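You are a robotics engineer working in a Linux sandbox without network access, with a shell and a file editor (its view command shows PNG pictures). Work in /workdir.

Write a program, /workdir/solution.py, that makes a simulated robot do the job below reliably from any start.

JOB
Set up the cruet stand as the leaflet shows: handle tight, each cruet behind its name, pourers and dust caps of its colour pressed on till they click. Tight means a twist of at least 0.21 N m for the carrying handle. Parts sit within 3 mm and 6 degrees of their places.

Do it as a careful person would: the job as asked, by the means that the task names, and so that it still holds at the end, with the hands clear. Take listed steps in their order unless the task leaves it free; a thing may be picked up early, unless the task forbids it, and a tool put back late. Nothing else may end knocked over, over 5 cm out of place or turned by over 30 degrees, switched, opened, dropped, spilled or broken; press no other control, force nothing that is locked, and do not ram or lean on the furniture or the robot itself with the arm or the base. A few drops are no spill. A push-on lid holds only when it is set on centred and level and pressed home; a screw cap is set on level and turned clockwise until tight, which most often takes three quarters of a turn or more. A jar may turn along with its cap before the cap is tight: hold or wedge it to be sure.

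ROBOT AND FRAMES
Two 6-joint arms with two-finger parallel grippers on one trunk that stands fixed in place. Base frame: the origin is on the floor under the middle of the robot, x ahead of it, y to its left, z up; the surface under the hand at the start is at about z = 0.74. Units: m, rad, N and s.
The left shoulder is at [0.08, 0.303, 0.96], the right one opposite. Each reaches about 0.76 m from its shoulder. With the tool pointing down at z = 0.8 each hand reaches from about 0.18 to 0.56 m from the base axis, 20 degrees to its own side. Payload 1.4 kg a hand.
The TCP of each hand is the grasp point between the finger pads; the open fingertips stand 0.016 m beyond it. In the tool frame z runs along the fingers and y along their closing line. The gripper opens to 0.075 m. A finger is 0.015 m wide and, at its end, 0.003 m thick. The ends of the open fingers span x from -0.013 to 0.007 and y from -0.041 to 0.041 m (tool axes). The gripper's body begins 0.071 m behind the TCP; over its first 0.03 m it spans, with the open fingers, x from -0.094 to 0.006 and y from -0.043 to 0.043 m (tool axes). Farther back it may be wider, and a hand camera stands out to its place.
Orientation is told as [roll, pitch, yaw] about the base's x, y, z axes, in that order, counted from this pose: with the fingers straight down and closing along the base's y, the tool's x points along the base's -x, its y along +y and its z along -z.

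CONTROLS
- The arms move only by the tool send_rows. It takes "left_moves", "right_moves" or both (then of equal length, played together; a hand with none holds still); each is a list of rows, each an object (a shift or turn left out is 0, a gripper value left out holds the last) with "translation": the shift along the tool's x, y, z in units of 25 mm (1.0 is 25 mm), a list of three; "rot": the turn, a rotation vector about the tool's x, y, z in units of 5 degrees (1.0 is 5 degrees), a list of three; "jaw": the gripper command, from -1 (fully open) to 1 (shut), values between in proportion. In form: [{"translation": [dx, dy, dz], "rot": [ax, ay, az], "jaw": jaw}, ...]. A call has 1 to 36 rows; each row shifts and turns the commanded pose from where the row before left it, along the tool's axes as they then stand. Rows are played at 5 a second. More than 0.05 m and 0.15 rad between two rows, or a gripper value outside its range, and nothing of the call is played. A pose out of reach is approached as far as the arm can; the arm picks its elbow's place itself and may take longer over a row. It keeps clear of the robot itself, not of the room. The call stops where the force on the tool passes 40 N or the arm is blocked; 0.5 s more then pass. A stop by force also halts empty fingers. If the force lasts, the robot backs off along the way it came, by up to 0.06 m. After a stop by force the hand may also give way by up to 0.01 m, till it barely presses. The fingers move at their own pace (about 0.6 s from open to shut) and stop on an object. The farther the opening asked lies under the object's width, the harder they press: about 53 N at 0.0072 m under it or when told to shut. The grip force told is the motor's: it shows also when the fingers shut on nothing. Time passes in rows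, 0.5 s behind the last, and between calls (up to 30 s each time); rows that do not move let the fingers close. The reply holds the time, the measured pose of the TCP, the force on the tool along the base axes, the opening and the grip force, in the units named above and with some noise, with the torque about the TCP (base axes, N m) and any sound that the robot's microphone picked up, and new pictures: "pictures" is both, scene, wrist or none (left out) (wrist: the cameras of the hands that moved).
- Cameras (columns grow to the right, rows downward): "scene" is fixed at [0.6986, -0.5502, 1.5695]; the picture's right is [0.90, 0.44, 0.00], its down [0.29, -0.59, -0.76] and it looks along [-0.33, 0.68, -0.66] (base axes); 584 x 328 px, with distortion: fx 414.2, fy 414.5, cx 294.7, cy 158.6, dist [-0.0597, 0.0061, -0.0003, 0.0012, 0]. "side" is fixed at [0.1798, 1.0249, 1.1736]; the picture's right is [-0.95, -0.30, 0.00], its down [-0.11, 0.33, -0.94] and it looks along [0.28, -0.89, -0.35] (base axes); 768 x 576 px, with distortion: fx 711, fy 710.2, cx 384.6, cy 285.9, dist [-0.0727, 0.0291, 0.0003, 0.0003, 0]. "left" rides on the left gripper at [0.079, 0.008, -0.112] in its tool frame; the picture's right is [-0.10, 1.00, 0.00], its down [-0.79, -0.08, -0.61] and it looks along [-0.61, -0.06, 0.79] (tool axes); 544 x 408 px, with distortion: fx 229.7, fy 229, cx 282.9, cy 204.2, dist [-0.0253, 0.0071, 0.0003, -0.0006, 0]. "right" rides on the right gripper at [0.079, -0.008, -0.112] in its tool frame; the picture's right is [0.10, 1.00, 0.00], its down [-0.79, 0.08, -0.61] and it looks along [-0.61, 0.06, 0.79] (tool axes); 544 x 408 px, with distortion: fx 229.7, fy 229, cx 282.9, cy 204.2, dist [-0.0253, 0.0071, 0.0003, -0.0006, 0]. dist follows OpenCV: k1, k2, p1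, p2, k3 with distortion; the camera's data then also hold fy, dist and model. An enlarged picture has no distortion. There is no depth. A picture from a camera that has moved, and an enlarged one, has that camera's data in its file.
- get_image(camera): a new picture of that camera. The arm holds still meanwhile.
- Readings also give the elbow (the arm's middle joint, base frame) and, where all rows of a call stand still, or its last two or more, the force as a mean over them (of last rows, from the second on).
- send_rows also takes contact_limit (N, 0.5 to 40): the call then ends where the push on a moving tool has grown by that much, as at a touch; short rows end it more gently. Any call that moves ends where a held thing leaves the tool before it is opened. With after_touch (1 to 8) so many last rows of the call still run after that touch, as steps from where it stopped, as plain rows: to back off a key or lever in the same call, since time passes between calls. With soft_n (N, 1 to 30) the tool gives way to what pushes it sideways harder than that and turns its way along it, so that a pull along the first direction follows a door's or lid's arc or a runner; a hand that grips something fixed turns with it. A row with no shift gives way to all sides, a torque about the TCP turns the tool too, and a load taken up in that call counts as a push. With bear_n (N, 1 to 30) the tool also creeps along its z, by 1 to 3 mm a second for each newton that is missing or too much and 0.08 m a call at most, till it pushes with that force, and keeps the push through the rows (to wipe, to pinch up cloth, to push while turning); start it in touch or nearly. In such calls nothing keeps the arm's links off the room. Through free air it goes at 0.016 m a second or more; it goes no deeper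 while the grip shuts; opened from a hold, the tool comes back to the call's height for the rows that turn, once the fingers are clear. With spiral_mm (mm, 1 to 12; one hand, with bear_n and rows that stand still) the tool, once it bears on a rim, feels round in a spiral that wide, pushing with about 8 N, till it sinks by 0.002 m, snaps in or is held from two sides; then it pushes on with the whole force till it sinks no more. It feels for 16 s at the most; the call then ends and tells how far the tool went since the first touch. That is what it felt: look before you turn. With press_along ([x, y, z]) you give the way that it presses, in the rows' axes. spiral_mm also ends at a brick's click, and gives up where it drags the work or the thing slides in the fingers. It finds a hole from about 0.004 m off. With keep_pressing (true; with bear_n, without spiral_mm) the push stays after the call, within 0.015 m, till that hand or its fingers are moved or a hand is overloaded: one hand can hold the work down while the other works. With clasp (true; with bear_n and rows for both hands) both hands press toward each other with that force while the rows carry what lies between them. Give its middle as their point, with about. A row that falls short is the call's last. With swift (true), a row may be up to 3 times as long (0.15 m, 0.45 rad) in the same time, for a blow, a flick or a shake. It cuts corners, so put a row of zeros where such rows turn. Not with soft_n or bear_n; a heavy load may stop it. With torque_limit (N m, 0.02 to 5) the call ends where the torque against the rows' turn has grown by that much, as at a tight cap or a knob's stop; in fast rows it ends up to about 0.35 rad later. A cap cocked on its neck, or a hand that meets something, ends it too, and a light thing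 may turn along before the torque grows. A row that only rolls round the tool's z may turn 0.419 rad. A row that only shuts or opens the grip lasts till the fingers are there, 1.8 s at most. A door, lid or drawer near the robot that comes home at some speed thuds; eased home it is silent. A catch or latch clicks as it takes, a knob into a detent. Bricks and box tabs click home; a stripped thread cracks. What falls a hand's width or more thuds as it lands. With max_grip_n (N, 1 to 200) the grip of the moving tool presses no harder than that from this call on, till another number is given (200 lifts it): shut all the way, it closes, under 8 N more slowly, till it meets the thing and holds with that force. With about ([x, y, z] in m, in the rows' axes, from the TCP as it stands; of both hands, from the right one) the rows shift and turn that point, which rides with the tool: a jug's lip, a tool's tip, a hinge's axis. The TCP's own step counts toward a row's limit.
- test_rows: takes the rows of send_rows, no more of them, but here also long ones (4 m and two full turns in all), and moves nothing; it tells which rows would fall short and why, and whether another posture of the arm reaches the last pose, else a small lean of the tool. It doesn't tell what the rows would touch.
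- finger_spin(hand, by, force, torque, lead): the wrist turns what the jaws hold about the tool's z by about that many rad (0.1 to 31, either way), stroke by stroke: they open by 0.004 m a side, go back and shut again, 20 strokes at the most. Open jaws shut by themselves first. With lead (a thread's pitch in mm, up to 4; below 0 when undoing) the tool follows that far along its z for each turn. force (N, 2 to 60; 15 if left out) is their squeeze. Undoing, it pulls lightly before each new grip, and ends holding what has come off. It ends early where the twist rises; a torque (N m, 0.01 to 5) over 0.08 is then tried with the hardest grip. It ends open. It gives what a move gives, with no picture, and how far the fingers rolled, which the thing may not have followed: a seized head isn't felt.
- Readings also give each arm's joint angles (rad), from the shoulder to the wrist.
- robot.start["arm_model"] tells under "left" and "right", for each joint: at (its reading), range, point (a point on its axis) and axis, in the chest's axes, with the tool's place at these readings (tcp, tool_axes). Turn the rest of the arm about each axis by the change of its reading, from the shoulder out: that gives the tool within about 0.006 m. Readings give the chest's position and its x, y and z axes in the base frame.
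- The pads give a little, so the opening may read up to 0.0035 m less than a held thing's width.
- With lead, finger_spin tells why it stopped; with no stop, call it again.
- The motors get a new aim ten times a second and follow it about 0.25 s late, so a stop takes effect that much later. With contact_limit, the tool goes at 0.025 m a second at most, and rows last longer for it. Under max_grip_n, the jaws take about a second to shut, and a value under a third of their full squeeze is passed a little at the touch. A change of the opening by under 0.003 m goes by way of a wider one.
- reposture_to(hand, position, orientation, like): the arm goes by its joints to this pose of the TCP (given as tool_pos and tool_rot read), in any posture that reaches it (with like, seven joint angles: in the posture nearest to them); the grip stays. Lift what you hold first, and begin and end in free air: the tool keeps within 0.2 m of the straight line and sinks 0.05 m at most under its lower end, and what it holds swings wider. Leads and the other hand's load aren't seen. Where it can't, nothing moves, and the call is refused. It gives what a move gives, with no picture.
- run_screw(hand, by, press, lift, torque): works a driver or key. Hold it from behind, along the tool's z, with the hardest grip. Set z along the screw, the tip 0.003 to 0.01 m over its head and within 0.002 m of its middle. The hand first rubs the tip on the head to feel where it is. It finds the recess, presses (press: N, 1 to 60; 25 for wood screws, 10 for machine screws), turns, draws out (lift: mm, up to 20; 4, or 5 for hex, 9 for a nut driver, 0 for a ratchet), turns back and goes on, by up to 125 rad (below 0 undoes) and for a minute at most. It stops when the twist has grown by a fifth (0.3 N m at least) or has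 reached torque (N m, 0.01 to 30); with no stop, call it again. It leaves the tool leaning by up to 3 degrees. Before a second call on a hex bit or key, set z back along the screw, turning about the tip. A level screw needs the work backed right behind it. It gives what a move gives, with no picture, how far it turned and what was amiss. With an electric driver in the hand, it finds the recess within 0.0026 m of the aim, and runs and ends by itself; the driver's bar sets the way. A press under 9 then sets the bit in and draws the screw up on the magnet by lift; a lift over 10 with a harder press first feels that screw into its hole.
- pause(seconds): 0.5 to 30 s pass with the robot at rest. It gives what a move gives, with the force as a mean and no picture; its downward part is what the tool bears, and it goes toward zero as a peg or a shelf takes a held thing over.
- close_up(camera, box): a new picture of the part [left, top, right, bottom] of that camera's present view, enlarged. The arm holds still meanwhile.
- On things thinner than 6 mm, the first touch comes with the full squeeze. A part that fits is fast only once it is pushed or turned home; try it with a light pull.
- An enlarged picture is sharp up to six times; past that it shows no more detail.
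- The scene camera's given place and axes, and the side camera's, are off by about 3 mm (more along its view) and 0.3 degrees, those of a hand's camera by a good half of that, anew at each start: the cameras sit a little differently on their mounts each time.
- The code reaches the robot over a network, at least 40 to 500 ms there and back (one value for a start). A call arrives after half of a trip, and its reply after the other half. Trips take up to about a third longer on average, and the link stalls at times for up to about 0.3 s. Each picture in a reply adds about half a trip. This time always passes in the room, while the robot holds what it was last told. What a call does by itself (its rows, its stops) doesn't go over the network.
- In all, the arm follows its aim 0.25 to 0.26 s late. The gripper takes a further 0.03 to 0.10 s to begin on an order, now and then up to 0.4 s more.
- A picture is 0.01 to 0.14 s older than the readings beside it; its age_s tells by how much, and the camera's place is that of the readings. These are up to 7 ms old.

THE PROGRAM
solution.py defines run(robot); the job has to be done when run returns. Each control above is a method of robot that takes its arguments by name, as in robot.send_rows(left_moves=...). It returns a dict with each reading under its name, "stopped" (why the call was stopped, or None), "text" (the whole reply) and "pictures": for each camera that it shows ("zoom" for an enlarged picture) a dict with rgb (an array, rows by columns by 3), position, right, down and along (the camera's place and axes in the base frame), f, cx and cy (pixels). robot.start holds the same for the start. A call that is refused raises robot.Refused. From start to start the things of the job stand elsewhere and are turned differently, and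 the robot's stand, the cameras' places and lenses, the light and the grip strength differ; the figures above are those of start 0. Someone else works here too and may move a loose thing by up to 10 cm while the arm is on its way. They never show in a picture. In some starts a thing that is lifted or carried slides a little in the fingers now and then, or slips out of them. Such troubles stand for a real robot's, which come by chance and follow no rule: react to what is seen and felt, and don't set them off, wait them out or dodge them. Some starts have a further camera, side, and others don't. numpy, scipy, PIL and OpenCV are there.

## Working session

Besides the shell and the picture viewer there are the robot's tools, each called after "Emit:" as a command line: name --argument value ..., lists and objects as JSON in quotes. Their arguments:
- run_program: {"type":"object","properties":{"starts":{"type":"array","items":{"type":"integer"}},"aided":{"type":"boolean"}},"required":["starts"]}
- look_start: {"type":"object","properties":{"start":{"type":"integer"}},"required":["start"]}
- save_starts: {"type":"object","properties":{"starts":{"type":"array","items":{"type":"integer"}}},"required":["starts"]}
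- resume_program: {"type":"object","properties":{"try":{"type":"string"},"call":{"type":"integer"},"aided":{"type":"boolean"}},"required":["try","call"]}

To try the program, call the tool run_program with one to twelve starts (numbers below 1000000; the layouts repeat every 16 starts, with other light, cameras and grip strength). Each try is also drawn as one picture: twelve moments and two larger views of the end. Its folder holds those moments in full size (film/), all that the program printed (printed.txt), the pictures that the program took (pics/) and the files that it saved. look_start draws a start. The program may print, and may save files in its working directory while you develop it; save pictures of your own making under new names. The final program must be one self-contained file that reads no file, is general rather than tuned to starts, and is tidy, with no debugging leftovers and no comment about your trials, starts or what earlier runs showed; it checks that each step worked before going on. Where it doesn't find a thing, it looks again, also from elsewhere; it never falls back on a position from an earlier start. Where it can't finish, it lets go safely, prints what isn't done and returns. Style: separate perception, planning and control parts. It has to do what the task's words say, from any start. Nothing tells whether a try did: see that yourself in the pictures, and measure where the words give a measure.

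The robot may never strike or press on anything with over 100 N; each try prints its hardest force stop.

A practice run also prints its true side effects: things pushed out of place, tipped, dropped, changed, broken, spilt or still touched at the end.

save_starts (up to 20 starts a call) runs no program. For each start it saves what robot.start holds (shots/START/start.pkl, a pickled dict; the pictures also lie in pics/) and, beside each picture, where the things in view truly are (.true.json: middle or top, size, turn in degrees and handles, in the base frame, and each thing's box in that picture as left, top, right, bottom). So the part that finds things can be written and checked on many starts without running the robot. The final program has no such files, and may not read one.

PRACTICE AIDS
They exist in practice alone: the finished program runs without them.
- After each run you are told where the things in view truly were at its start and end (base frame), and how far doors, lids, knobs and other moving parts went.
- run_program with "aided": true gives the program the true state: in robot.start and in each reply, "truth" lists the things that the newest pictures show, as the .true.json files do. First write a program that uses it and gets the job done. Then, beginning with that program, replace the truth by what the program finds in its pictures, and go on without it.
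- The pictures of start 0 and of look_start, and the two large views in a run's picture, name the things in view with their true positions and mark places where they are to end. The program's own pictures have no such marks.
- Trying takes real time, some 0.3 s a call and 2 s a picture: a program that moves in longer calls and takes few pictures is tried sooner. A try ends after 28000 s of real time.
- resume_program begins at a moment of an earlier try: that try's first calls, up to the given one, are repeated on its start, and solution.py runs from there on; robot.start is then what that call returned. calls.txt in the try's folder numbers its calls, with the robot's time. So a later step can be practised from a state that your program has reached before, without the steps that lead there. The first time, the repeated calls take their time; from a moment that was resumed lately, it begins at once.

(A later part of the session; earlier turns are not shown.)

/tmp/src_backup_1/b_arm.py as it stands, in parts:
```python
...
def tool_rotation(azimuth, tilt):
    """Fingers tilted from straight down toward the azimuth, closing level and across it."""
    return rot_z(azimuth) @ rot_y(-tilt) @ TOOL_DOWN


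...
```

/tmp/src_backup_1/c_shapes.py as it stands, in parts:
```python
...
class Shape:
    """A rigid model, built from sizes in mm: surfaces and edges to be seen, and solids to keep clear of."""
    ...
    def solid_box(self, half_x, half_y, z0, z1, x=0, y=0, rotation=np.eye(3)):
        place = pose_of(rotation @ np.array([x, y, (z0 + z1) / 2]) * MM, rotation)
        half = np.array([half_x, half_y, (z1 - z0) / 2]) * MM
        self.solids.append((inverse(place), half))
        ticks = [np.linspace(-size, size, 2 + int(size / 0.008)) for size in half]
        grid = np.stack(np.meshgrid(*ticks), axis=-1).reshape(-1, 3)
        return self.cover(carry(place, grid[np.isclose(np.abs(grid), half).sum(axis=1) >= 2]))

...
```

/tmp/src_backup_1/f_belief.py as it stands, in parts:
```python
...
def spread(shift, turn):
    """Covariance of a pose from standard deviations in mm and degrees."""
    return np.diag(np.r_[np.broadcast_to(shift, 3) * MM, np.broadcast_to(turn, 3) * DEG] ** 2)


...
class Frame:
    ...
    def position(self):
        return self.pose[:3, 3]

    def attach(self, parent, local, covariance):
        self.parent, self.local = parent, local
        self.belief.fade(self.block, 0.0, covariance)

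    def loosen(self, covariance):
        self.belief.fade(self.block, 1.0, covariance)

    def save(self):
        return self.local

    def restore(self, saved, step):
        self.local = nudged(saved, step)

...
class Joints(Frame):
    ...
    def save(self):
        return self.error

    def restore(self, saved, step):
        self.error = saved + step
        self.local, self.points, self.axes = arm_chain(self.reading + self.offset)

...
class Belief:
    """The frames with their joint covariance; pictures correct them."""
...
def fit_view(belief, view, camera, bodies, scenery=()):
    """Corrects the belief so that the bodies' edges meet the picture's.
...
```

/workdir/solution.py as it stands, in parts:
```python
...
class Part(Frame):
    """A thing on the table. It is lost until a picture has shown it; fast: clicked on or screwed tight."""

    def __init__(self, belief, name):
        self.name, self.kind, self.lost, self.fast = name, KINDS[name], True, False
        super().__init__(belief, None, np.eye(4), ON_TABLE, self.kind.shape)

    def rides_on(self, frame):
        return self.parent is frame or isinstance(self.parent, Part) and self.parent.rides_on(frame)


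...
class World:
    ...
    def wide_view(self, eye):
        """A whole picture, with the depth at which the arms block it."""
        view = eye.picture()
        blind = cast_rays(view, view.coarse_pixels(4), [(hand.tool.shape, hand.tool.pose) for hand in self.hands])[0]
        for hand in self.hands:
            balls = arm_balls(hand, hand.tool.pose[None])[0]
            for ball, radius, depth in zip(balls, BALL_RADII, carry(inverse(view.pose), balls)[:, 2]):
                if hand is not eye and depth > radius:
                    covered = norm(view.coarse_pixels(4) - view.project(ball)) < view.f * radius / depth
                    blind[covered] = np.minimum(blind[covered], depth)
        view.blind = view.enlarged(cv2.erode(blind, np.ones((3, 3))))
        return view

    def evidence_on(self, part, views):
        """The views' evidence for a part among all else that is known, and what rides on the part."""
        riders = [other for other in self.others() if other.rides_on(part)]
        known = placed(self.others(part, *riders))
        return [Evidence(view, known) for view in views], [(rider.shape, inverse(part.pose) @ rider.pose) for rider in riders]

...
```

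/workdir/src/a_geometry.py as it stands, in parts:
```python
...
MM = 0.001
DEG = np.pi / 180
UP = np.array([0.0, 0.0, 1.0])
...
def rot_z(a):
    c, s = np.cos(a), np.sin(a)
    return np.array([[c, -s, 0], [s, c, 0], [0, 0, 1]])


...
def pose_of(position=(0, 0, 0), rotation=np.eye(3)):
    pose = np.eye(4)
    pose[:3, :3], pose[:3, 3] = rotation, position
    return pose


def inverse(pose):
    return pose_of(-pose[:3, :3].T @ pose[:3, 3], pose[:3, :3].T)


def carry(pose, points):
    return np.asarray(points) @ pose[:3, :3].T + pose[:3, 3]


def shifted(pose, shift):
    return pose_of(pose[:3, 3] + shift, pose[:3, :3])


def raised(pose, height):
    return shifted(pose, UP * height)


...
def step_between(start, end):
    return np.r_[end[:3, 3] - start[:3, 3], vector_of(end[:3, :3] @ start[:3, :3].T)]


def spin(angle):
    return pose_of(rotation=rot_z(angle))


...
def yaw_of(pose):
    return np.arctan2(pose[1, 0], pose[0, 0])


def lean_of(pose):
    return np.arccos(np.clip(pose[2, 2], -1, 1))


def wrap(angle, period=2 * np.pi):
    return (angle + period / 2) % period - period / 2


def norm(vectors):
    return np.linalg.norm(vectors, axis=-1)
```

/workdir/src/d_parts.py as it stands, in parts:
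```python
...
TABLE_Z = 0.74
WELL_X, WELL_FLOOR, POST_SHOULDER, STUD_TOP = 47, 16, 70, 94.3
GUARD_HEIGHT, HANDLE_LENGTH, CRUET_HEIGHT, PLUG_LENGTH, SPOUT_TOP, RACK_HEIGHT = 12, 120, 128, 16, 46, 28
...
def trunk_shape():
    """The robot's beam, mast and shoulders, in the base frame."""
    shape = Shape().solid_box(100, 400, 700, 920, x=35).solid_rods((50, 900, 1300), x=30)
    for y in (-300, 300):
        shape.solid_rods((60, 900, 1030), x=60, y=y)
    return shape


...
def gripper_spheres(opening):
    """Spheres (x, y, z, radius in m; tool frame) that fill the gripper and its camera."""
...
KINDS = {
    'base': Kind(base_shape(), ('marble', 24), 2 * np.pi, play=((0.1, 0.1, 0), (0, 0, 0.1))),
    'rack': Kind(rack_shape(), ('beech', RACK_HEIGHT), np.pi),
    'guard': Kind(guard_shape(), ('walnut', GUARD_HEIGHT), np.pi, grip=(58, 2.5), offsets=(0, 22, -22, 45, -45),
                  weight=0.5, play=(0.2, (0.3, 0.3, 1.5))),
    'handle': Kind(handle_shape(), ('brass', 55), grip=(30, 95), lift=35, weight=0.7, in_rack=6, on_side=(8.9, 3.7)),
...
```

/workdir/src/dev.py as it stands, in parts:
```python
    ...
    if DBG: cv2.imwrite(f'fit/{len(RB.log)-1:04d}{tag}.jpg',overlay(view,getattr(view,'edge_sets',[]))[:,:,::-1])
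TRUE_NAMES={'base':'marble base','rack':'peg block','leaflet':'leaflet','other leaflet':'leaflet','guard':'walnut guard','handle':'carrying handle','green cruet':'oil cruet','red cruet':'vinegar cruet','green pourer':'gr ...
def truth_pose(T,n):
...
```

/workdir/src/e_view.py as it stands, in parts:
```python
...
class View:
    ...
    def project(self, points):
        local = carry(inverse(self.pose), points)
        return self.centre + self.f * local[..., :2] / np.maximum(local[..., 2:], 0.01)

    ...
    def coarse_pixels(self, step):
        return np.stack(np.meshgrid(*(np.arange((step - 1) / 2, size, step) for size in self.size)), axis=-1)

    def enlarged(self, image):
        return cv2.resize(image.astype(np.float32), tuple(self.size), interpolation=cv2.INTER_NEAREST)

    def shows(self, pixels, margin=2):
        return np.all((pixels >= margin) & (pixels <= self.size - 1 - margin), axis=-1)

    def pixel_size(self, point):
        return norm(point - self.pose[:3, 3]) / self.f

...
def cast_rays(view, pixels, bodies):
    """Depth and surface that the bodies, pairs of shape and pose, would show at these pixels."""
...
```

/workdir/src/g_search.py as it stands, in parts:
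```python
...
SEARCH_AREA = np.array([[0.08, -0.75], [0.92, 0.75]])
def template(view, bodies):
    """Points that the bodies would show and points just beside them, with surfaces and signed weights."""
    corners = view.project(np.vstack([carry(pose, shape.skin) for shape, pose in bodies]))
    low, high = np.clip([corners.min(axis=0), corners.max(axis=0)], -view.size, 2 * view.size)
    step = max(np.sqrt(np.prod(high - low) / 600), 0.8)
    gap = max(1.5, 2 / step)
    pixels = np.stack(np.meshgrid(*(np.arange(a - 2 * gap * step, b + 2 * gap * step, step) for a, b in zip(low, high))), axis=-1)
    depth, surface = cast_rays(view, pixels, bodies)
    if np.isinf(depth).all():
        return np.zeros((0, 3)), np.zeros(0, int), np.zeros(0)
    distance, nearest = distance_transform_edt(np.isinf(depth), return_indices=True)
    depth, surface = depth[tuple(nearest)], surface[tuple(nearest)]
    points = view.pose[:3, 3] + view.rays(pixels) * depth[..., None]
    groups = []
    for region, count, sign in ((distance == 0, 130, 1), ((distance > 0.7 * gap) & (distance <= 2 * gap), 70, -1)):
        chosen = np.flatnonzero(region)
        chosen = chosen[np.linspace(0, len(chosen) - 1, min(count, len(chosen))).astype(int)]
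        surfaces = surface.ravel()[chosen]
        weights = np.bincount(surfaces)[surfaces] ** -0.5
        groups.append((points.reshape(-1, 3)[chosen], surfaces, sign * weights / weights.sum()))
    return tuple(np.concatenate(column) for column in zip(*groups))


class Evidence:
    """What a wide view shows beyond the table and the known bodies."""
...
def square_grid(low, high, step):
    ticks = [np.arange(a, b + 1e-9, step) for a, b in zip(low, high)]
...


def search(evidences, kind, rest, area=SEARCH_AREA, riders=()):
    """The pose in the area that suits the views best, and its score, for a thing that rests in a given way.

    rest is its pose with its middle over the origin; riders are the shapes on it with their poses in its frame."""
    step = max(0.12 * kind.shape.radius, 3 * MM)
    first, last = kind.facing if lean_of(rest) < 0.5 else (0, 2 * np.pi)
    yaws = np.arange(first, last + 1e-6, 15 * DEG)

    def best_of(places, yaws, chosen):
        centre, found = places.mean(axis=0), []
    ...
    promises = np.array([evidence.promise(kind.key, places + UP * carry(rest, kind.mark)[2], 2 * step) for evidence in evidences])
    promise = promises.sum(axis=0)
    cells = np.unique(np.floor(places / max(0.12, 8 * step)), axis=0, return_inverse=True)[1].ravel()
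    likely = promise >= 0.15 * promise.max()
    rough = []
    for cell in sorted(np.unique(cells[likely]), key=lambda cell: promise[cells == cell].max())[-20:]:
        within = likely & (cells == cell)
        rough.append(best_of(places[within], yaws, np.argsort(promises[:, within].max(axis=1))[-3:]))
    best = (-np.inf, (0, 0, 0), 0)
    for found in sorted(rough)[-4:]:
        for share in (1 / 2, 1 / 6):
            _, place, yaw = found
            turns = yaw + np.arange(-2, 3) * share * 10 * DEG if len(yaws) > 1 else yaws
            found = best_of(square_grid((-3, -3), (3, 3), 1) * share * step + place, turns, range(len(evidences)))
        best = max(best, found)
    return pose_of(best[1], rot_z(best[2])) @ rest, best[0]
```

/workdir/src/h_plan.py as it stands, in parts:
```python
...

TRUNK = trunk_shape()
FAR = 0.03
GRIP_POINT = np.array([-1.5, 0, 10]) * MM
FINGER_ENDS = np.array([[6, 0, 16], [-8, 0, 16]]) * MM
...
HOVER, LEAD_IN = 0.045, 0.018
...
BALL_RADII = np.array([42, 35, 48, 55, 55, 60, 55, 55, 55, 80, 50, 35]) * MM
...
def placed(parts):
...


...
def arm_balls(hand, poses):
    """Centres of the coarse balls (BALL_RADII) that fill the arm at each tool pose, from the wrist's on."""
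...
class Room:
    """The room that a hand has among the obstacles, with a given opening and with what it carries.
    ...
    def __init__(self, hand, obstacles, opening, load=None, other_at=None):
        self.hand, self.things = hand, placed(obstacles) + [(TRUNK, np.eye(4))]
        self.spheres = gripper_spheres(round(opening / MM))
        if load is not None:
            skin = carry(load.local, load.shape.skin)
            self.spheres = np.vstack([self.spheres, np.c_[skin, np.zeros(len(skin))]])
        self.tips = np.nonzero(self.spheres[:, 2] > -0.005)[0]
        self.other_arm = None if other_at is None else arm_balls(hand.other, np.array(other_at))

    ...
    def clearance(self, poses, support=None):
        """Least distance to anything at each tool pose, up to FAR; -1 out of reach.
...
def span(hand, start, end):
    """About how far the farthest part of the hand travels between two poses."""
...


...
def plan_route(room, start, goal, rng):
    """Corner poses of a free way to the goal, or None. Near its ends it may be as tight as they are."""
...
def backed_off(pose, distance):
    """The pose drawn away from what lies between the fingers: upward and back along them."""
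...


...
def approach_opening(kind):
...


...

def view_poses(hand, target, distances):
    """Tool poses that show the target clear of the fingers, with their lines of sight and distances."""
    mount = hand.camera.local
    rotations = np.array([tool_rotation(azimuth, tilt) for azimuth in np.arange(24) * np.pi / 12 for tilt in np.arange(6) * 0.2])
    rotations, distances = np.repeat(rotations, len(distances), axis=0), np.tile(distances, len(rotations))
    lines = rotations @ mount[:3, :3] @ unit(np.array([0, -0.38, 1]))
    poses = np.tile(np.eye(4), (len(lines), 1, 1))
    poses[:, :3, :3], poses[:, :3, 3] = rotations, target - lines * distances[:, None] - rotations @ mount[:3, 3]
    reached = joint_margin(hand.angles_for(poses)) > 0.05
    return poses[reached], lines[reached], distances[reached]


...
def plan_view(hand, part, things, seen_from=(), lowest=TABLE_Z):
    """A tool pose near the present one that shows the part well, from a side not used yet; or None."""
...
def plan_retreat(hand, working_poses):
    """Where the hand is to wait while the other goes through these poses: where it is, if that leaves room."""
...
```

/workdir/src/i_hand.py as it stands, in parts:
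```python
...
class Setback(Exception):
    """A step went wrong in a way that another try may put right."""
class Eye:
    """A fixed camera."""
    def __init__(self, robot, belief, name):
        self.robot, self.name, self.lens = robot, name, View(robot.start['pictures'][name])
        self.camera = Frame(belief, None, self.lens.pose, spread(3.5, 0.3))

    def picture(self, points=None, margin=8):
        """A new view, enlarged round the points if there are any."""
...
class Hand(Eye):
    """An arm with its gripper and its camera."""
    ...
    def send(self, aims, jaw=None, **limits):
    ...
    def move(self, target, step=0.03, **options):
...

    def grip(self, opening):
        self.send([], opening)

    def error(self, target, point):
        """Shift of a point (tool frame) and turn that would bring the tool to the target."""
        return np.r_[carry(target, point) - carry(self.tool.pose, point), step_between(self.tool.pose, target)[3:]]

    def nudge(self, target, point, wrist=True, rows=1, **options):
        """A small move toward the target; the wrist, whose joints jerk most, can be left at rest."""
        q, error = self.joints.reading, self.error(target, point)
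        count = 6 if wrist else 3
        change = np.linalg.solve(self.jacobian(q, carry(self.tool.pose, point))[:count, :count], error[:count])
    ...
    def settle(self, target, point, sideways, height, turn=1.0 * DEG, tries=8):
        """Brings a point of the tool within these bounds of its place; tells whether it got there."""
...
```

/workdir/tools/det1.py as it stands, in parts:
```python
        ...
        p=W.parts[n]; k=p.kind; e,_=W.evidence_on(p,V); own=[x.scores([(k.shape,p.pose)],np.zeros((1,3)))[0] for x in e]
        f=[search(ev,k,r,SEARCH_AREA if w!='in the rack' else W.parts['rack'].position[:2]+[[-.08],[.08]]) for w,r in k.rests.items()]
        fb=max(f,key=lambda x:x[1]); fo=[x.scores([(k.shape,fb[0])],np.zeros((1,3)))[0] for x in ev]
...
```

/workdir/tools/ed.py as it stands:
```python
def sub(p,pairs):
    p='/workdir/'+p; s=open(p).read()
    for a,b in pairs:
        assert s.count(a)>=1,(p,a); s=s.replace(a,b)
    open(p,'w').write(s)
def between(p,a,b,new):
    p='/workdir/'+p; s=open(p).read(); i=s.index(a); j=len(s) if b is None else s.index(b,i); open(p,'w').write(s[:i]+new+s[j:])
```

View /workdir/v/det.png

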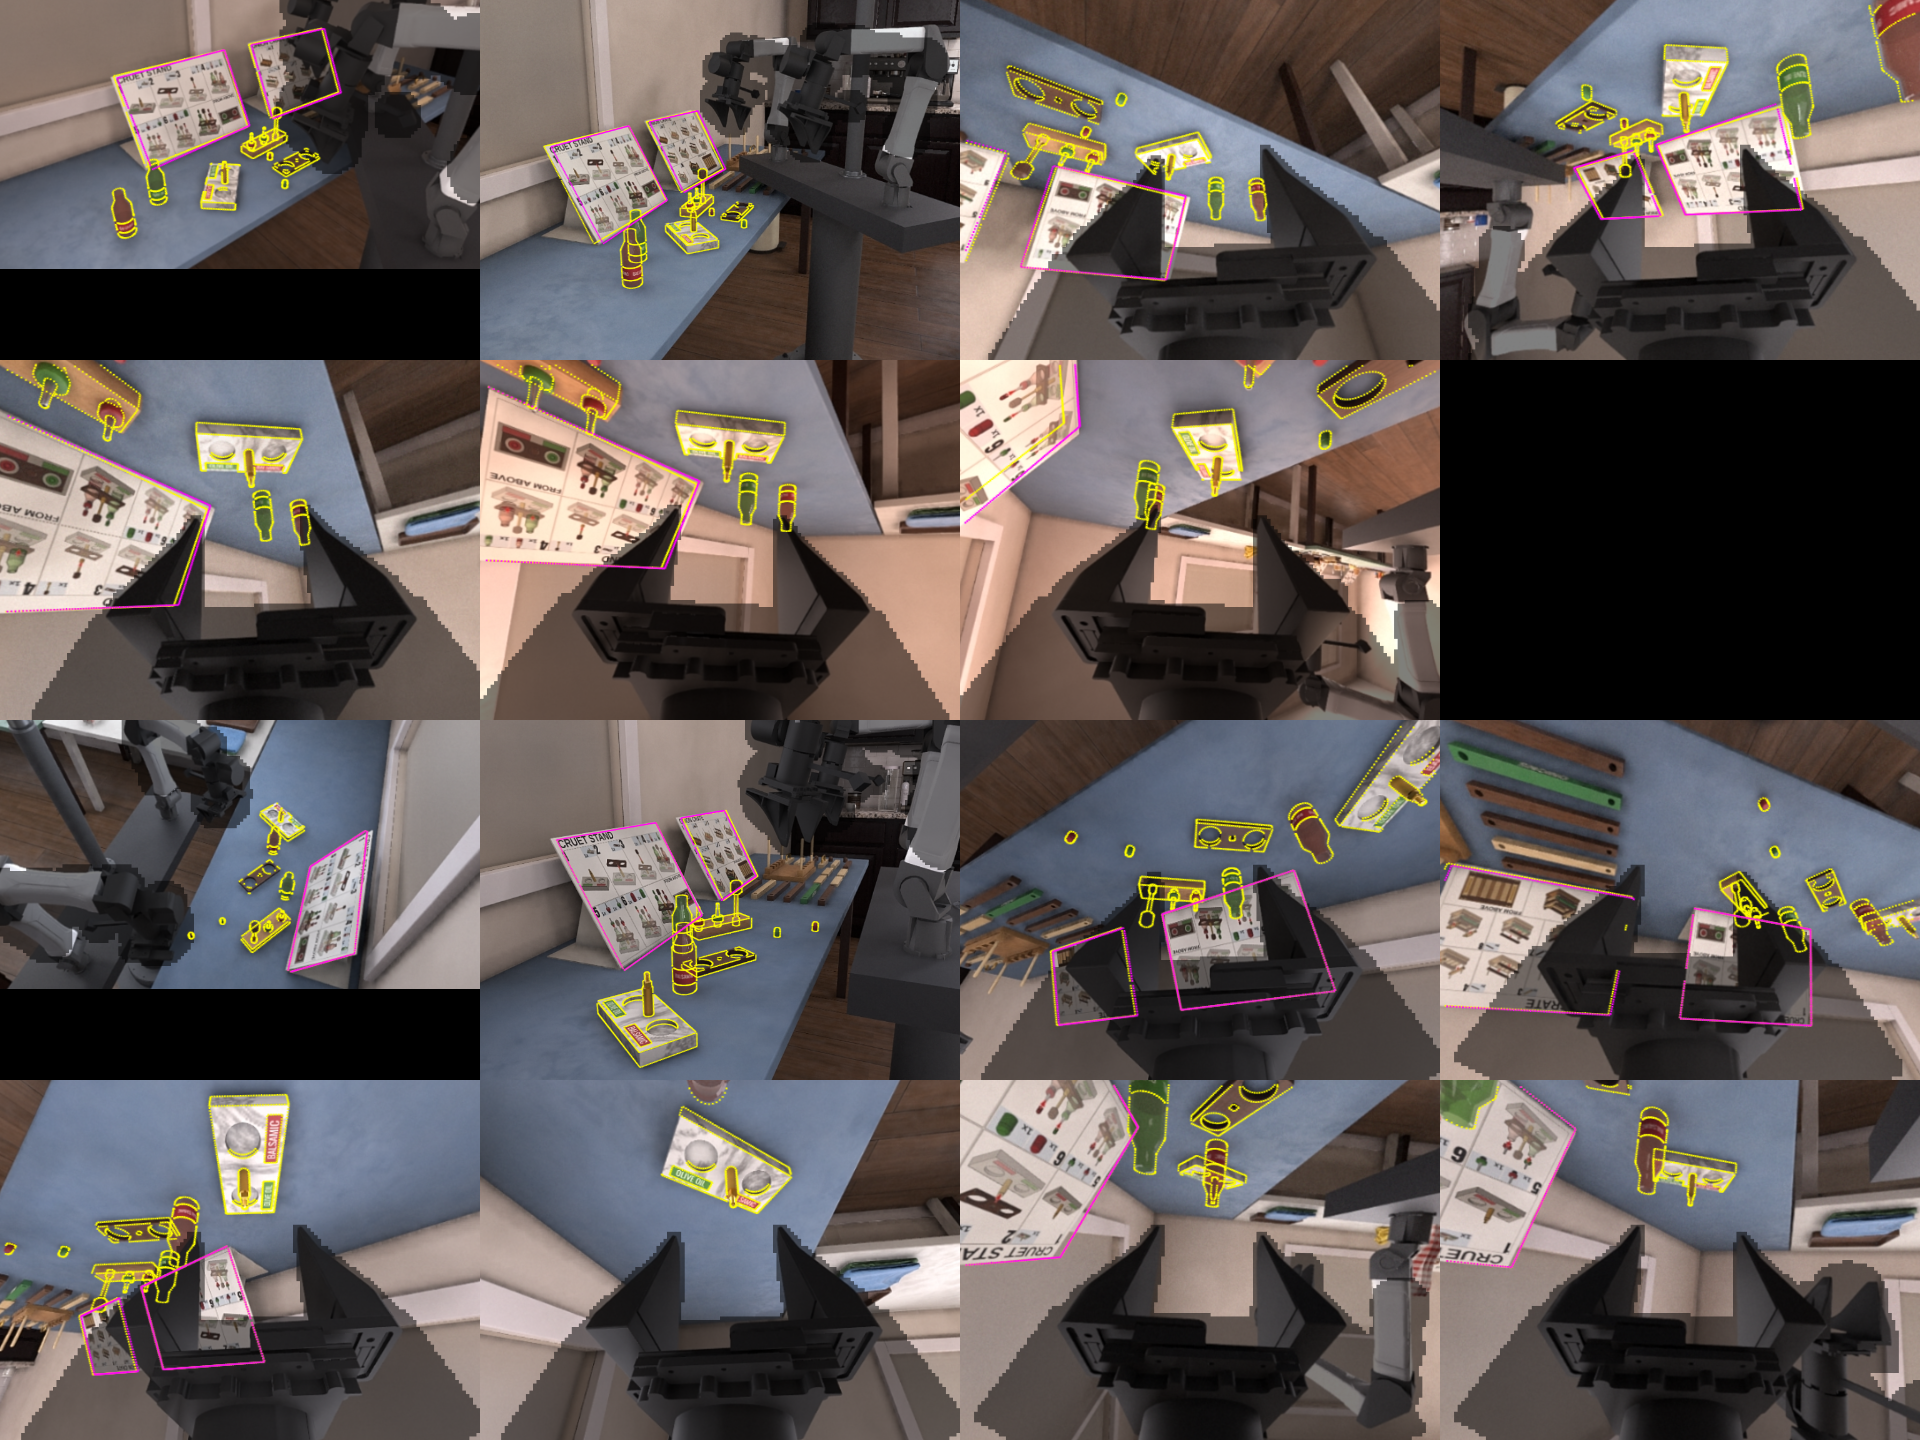

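```bash
cd /workdir && python - <<'E'
import sys; sys.path.insert(0,'tools')
from ed import *
sub('src/g_search.py',[("2 * gap), 70, -1))","2 * gap), 70, -2))"),("for region, count, sign in","for region, count, total in"),("sign * weights","total * weights"),
('"""The pose in the area that suits the views best, and its score, for a thing that rests in a given way.','"""The best scores in the area, each with its pose, for a thing that rests in a given way.'),
("""    best = (-np.inf, (0, 0, 0), 0)
    for found in sorted(rough)[-4:]:
""","""    results = []
    for found in sorted(rough)[-4:]:
"""),("""        best = max(best, found)
    return pose_of(best[1], rot_z(best[2])) @ rest, best[0]
""","""        results.append((found[0], pose_of(found[1], rot_z(found[2])) @ rest))
    return sorted(results, key=lambda result: -result[0])
""")])
sub('src/h_plan.py',[("TRUNK = trunk_shape()\n","TRUNK = trunk_shape()\nWALL_BEHIND_LEAFLET = Shape().solid_box(550, 50, 0, 700, y=270)\n"),
("        self.spheres = gripper_spheres(round(opening / MM))\n","        self.things += [(WALL_BEHIND_LEAFLET, thing.pose) for thing in obstacles if thing.kind is KINDS['leaflet']]\n        self.spheres = gripper_spheres(round(opening / MM))\n"),
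("def view_poses(",'''def plan_overlook(room, pose):
    """The pose raised toward the height at which the hand clears any loose thing, as far as there is room."""
    lowest = (carry(pose, room.spheres[:, :3])[:, 2] - room.spheres[:, 3]).min()
    poses = np.array([raised(pose, rise) for rise in np.linspace(max(TABLE_Z + 0.15 - lowest, 0), 0, 6)])
    return poses[np.argmax(np.r_[room.clearance(poses[:-1]) > 0.012, True])]


def view_poses(''')])
sub('src/i_hand.py',[("    def grip(self, opening):\n        self.send([], opening)\n",'''    def grip(self, opening):
        self.send([], opening)

    def grips(self, part):
        return abs(self.opening - part.kind.width + 0.0015) < 0.003

    def twist(self, axis):
        """The torque about an upright axis that resists a clockwise turn."""
        force, moment = (np.array(self.reply[self.name + key]) for key in ('_force', '_moment'))
        return (moment + np.cross(self.tool.position - axis, force))[2]
''')])
E
cat > src/j_world.py <<'E'


# ======================================================================================
# Perception: what is known of the table
# ======================================================================================

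ORDER = ['guard', 'handle', 'green cruet', 'red cruet', 'green pourer', 'red pourer', 'green cap', 'red cap']
HANDLE_SEAT, THREAD_START, CAP_SEAT = 82, 87, 32
GOOD_FIT, GOOD_SCORE = 0.4, 0.25
ON_TABLE, FALLEN = spread((4, 4, 0.1), (0.1, 0.1, 3)), spread((4, 4, 1.5), 5)


class Part(Frame):
    """A thing on the table. It is lost until a picture has shown it; fast: clicked on or screwed tight."""

    def __init__(self, belief, name):
        self.name, self.kind, self.lost, self.fast = name, KINDS[name], True, False
        super().__init__(belief, None, np.eye(4), ON_TABLE, self.kind.shape)

    @property
    def skin(self):
        return carry(self.pose, self.shape.skin)

    def put(self, parent, pose, covariance):
        self.attach(parent, pose if parent is None else inverse(parent.pose) @ pose, covariance)
        self.lost = False

    def rides_on(self, frame):
        return self.parent is frame or isinstance(self.parent, Part) and self.parent.rides_on(frame)


class Seat:
    """A part's place on its host. depth: the way down (mm) from where the two first meet; tip: how far
    the part reaches below its origin; guide: what it passes through first."""

    def __init__(self, host, local, depth, best_tilt=0.3, tip=0, guide=None, screwed=False, clicks=False):
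        self.host, self.local, self.depth, self.tip = host, local, depth * MM, -UP * tip * MM
        self.best_tilt, self.guide, self.screwed, self.clicks = best_tilt, guide, screwed, clicks

    @property
    def pose(self):
        return self.host.pose @ self.local

    @property
    def mouth(self):
        mouth = carry(self.pose, self.tip + UP * self.depth)
        if self.guide is not None:
            holes = carry(self.guide.pose, np.array([[x, 0, GUARD_HEIGHT] for x in (-WELL_X, WELL_X)]) * MM)
            mouth[:2] = holes[norm(holes - mouth).argmin(), :2]
        return mouth

    def offset(self, part):
        return carry(inverse(self.pose), carry(part.pose, self.tip)) - self.tip

    def height(self, part):
        return self.offset(part)[2]

    def target(self, part, height):
        """The part's pose at this height over the seat, turned as nearly as may be like it is now."""
        yaw = yaw_of(inverse(self.pose) @ part.pose)
        yaw -= wrap(yaw, part.kind.symmetry) if part.kind.symmetry else 0
        way = self.mouth - carry(self.pose, self.tip)
        return shifted(self.pose @ spin(yaw), np.r_[way[:2] * np.clip(height / self.depth, 0, 1), height])

    def engages(self, part):
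        return norm(self.offset(part)[:2]) < 0.006 and self.height(part) < self.depth - 0.004

    def holds(self, part, turn):
        """Whether the part is home, to within that turn."""
        if part.lost or part.parent is not self.host or (self.screwed or self.clicks) and not part.fast:
            return False
        return norm(self.offset(part)) < 0.0026 and norm(step_between(part.pose, self.target(part, 0))[3:]) < turn


def plan_seats(parts):
    """Where each part belongs, as the leaflet shows it."""
    base, at = parts['base'], lambda x, z: pose_of(np.array([x, 0, z]) * MM)
    seats = {'guard': Seat(base, at(0, POST_SHOULDER), STUD_TOP - POST_SHOULDER, 0.2),
             'handle': Seat(base, at(0, HANDLE_SEAT), STUD_TOP - HANDLE_SEAT, 0.1, screwed=True)}
    for colour, x in (('green', -WELL_X), ('red', WELL_X)):
        cruet, pourer = parts[colour + ' cruet'], parts[colour + ' pourer']
        seats[cruet.name] = Seat(base, at(x, WELL_FLOOR), POST_SHOULDER + GUARD_HEIGHT - WELL_FLOOR, 0.4, guide=parts['guard'])
        seats[pourer.name] = Seat(cruet, at(0, CRUET_HEIGHT), PLUG_LENGTH, tip=PLUG_LENGTH, clicks=True)
        seats[colour + ' cap'] = Seat(pourer, at(0, CAP_SEAT), SPOUT_TOP - CAP_SEAT, clicks=True)
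    return {parts[name]: seats[name] for name in ORDER}


class World:
    def __init__(self, robot):
        self.belief = Belief()
        self.parts = {name: Part(self.belief, name) for name in KINDS}
        self.base, self.seats = self.parts['base'], plan_seats(self.parts)
        self.hands = [Hand(robot, self.belief, name) for name in ('left', 'right')]
        self.hands[0].other, self.hands[1].other = self.hands[::-1]
        self.eyes = [Eye(robot, self.belief, name) for name in ('scene', 'side') if name in robot.start['pictures']] + self.hands

    def others(self, *parts):
        return [other for other in self.parts.values() if other not in parts and not other.lost]

    def fit(self, view, camera, bodies):
        """Fits the bodies in a view, leaving out those that don't fit; gives the quality of each that shows."""
        scenery, qualities = [*self.others(), *(hand.tool for hand in self.hands)], {}
        while bodies:
            saved = self.belief.save()
            found = fit_view(self.belief, view, camera, bodies, scenery)
            qualities.update(found)
            if min(found.values(), default=1) >= GOOD_FIT:
                break
            self.belief.restore(saved)
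            bodies = [body for body in found if found[body] > min(found.values())]
        view.pose = camera.pose
        return qualities

    def enlarged_view(self, eye, body, points):
        middle = points.mean(axis=0)
        doubt = np.sqrt(np.trace(self.belief.doubt(body, eye.camera, middle)))
        return eye.picture(points, 6 + 1.5 * doubt * eye.lens.f / norm(middle - eye.camera.position))

    def sees(self, eye, part):
        """Measures a part in an enlarged picture; tells whether it is there."""
        return self.fit(self.enlarged_view(eye, part, part.skin), eye.camera, [part]).get(part, 0) >= GOOD_FIT

    def wide_view(self, eye):
        """A whole picture, with the depth at which the arms block it."""
        view = eye.picture()
        pixels = view.coarse_pixels(4)
        blind = np.minimum(cast_rays(view, pixels, [(hand.tool.shape, hand.tool.pose) for hand in self.hands])[0], 9)
        for hand in self.hands:
            balls = arm_balls(hand, hand.tool.pose[None])[0]
            for ball, radius, depth in zip(balls, BALL_RADII, carry(inverse(view.pose), balls)[:, 2]):
                if hand is not eye and depth > radius:
                    covered = norm(pixels - view.project(ball)) < view.f * radius / depth
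                    blind[covered] = np.minimum(blind[covered], depth)
        view.eye, view.blind = eye, view.enlarged(cv2.erode(blind, np.ones((3, 3))))
        return view

    def evidence_on(self, part, views):
        """The views' evidence for a part among all else that is known, and what rides on the part."""
        riders = [other for other in self.others() if other.rides_on(part)]
        known = placed(self.others(part, *riders))
        return [Evidence(view, known) for view in views], [(rider.shape, inverse(part.pose) @ rider.pose) for rider in riders]

    def has_moved(self, part, views):
        """Whether the views show bare table in the part's place, or show the part beside it."""
        evidences, _ = self.evidence_on(part, views)
        shifts = square_grid((-20, -20), (20, 20), 1) * 0.006
        scores = sum(evidence.scores([(part.shape, part.pose)], shifts) for evidence in evidences)
        here = scores[norm(shifts) < 0.009].max()
        return here < -0.2 or scores.max() > max(here, 0) + GOOD_SCORE

    def sightings(self, part, evidences, riders, way):
        """Scores and poses that the evidence offers for a part that rests in a given way."""
        rack, area = self.parts['rack'], SEARCH_AREA
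        if way == 'in the rack':
            area = rack.position[:2] + [[-0.08], [0.08]]
        found = search(evidences, part.kind, part.kind.rests[way], area, riders)
        return [(score, pose) for score, pose in found if score > GOOD_SCORE]

    def find(self, part, views):
        """Searches the views for a thing as it stands at the outset."""
        evidences, riders = self.evidence_on(part, views)
        for way in part.kind.rests:
            for _, pose in self.sightings(part, evidences, riders, way) if way != 'lying' else ():
                return part.put(None, pose, ON_TABLE)

    def find_again(self, part, views):
        """Searches fresh views for a thing that may have been moved or dropped, and measures it from close."""
        evidences, riders = self.evidence_on(part, views)
        scores = lambda pose: [evidence.scores([(part.shape, pose)], np.zeros((1, 3)))[0] for evidence in evidences]
        guesses = [(score, pose, None) for way in part.kind.rests for score, pose in self.sightings(part, evidences, riders, way)]
        seat = self.seats.get(part)
        if seat is not None and not seat.host.lost:
            poses = [raised(seat.pose, height) for height in np.arange(0, seat.depth + 0.003, 0.003)]
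            guesses.append(max(((sum(scores(pose)), pose, seat.host) for pose in poses), key=lambda guess: guess[0]))
        guesses = sorted((guess for guess in guesses if guess[0] > GOOD_SCORE), key=lambda guess: -guess[0])
        part.lost, last_known = True, (part.parent, part.pose)
        for _ in range(3):
            if not guesses:
                break
            middle = carry(guesses[0][1], part.shape.middle)
            near = lambda guess: norm(carry(guess[1], part.shape.middle) - middle) < part.shape.radius
            rivals, guesses = [guess[1:] for guess in guesses if near(guess)], [guess for guess in guesses if not near(guess)]
            flip = pose_of(middle) @ spin(np.pi) @ pose_of(-middle)
            rivals += [(flip @ pose, host) for pose, host in rivals if lean_of(pose) > 0.5]
            sharpness = [score / view.pixel_size(middle) for score, view in zip(scores(rivals[0][0]), views)]
            if self.choose(part, rivals, views[int(np.argmax(sharpness))].eye):
                return
        part.attach(None, last_known[1], ON_TABLE)

    def choose(self, part, rivals, eye):
        """Keeps that of the rival poses, each with its host, which an enlarged picture bears out best."""
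        view = eye.picture(np.vstack([carry(pose, part.shape.skin) for pose, _ in rivals]), 12)
        outcomes, before = [], self.belief.save()
        for pose, host in rivals:
            self.belief.restore(before)
            part.put(host, pose, ON_TABLE if host is None and lean_of(pose) < 0.5 else FALLEN)
            outcomes.append((self.fit(view, eye.camera, [part]).get(part, 0), host, self.belief.save()))
        quality, part.parent, after = max(outcomes, key=lambda outcome: outcome[0])
        self.belief.restore(after)
        part.lost = quality < GOOD_FIT
        return not part.lost
E
cat > src/k_job.py <<'E'


# ======================================================================================
# The job: getting about and looking round
# ======================================================================================

# Places high over the near edge of the table to look from: reach, turn toward the middle, tilt.
STATIONS = [(0.24, 0.3, 0.25), (0.3, 0.7, 0.15), (0.3, -0.2, 0.4), (0.2, 0.0, 0.1)]


class Scout:
    def __init__(self, world):
        self.world, self.rng = world, np.random.default_rng(0)

    def room(self, hand):
        return Room(hand, self.world.others(hand.load), hand.opening, hand.load, [hand.other.tool.pose])

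    def travel(self, hand, goal):
        route = None if goal is None else plan_route(self.room(hand), hand.tool.pose, goal, self.rng)
        if route is None:
            raise Setback('the %s hand has no free way' % hand.name)
        for corner in route:
            hand.move(corner)

    def try_travel(self, hand, goal):
        """A journey that is worth making but that the job can do without."""
        route = None if goal is None else plan_route(self.room(hand), hand.tool.pose, goal, self.rng)
        for corner in route if route is not None and span(hand, hand.tool.pose, goal) > 0.01 else ():
            hand.move(corner)

    def make_way(self, hand, working_poses):
        self.try_travel(hand, plan_retreat(hand, working_poses))

    def go_to_stations(self, station):
        reach, inward, tilt = station
        for hand in self.world.hands:
            azimuth = -np.sign(hand.root.position[1]) * inward
            if hand.load is None:
                self.try_travel(hand, pose_of(hand.root.position + rot_z(azimuth) @ (reach, 0, 0.06), tool_rotation(azimuth, tilt)))

    def find_base(self):
        """Finds the base in whichever camera shows it best; gives the views, placed relative to it."""
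        world, base = self.world, self.world.base
        for station in STATIONS:
            self.go_to_stations(station)
            views = [world.wide_view(eye) for eye in world.eyes]
            found = {view: search([Evidence(view, [])], base.kind, base.kind.rests['standing'])[0] for view in views}
            for view in sorted(views, key=lambda view: -found[view][0]):
                if found[view][0] > GOOD_SCORE and base.lost:
                    base.put(None, found[view][1], spread((30, 30, 0.1), (0.05, 0.05, 5)))
                    base.lost = world.fit(view, view.eye.camera, [base]).get(base, 0) < GOOD_FIT
            if not base.lost:
                break
        else:
            raise Setback('the base is nowhere to be seen')
        views = [view for view in views if found[view][0] > GOOD_SCORE and world.sees(view.eye, base) or view.eye not in world.hands]
        return {view: inverse(base.pose) @ view.eye.camera.pose for view in views}

    def survey(self):
        """Finds everything on the table, and meanwhile learns from the base how each arm truly stands."""
        world, base = self.world, self.world.base
        for hand in world.hands:
            fingers = carry(hand.tool.pose, [[0, y, z] for y in (-0.05, 0.05) for z in (-0.03, 0.02)])
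            world.fit(world.enlarged_view(hand, hand.tool, fingers), hand.camera, [hand.tool])
        views = self.find_base()

        def find(names):
            for view, on_base in views.items():
                view.pose = base.pose @ on_base
            for name in names:
                world.find(world.parts[name], list(views))

        find(['leaflet', 'other leaflet'])
        for hand in world.hands:
            self.make_way(hand.other, [pose_of(base.position + UP * 0.22, tool_rotation(0, 0))])
            tried, measured = [hand.camera.position], sum(view.eye is hand for view in views)
            while measured < 3 and len(tried) < 6:
                self.try_travel(hand, plan_view(hand, base, world.others(), tried, lowest=0.94))
                tried.append(hand.camera.position)
                if world.sees(hand, base):
                    views[world.wide_view(hand)] = inverse(base.pose) @ hand.camera.pose
                    measured += 1
        find(['leaflet', 'other leaflet', 'rack', *ORDER])
        self.look_round(fresh=False)

    def notice_moves(self, eyes):
        """Looks whether the loose things are still in their places; tells whether any is not."""
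        world = self.world
        views = [world.wide_view(eye) for eye in eyes]
        moved = [part for part in world.others() if part.parent is None and 'leaflet' not in part.name and world.has_moved(part, views)]
        for part in moved:
            part.lost = True
        return bool(moved)

    def look_round(self, fresh=True):
        """Searches for all that is lost: from where the cameras are, then from one station after another."""
        world = self.world
        lost = lambda: [part for part in world.parts.values() if part.lost and 'leaflet' not in part.name]
        if fresh:
            self.notice_moves(world.eyes)
        for station in [None, *STATIONS]:
            if lost():
                if station is not None:
                    self.go_to_stations(station)
                views = [world.wide_view(eye) for eye in world.eyes]
                for part in lost():
                    world.find_again(part, views)
E
cat > src/l_job.py <<'E'


# ======================================================================================
# The job: taking each part and seating it
# ======================================================================================

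TRIES, MAX_STROKES = 8, 40
SEATED_TWIST, TIGHT_TWIST = 0.25, 0.42


def turned_about(axis, angle, pose):
    return pose_of(axis) @ spin(angle) @ pose_of(-axis) @ pose


class Job(Scout):
    def __init__(self, world):
        super().__init__(world)
        self.worker = None

    def pick(self, hand, part, grasp, onward):
        """Takes a part; onward holds the tool's poses that are to follow."""
        world, kind, self.worker = self.world, part.kind, hand
        self.make_way(hand.other, [part.pose @ grasp, *onward])
        hand.grip(approach_opening(kind))
        self.travel(hand, plan_overlook(self.room(hand), backed_off(part.pose @ grasp, HOVER)))
        if self.notice_moves([hand]):
            raise Setback('something has been moved')
        self.travel(hand, backed_off(part.pose @ grasp, HOVER))
        for distance in (0.015, 0.0):
            part.loosen(spread((2, 2, 0.1), (0.1, 0.1, 1)))
            if not world.sees(hand, part):
                part.lost = True
                raise Setback('the %s is not where it was' % part.name)
            hand.move(backed_off(part.pose @ grasp, distance + 0.002), 0.01)
            hand.settle(backed_off(part.pose @ grasp, distance), GRIP_POINT, 1.5 * MM, 1.5 * MM, 1.5 * DEG, tries=3)
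        seated, part.origin = part.parent is not None and world.seats[part].engages(part), part.pose
        self.close_on(hand, part)
        in_hand = inverse(hand.tool.pose) @ part.origin
        in_hand[1, 3] -= carry(in_hand, inverse(part.origin) @ np.r_[carry(hand.tool.pose, GRIP_POINT), 1] * (1, 0, 1, 0))[1] * 0
        part.attach(hand.tool, in_hand, spread((1.5, 0.7, 1.5), (1, 2.5, 1)))
E
echo
```

```text
(no output)
```

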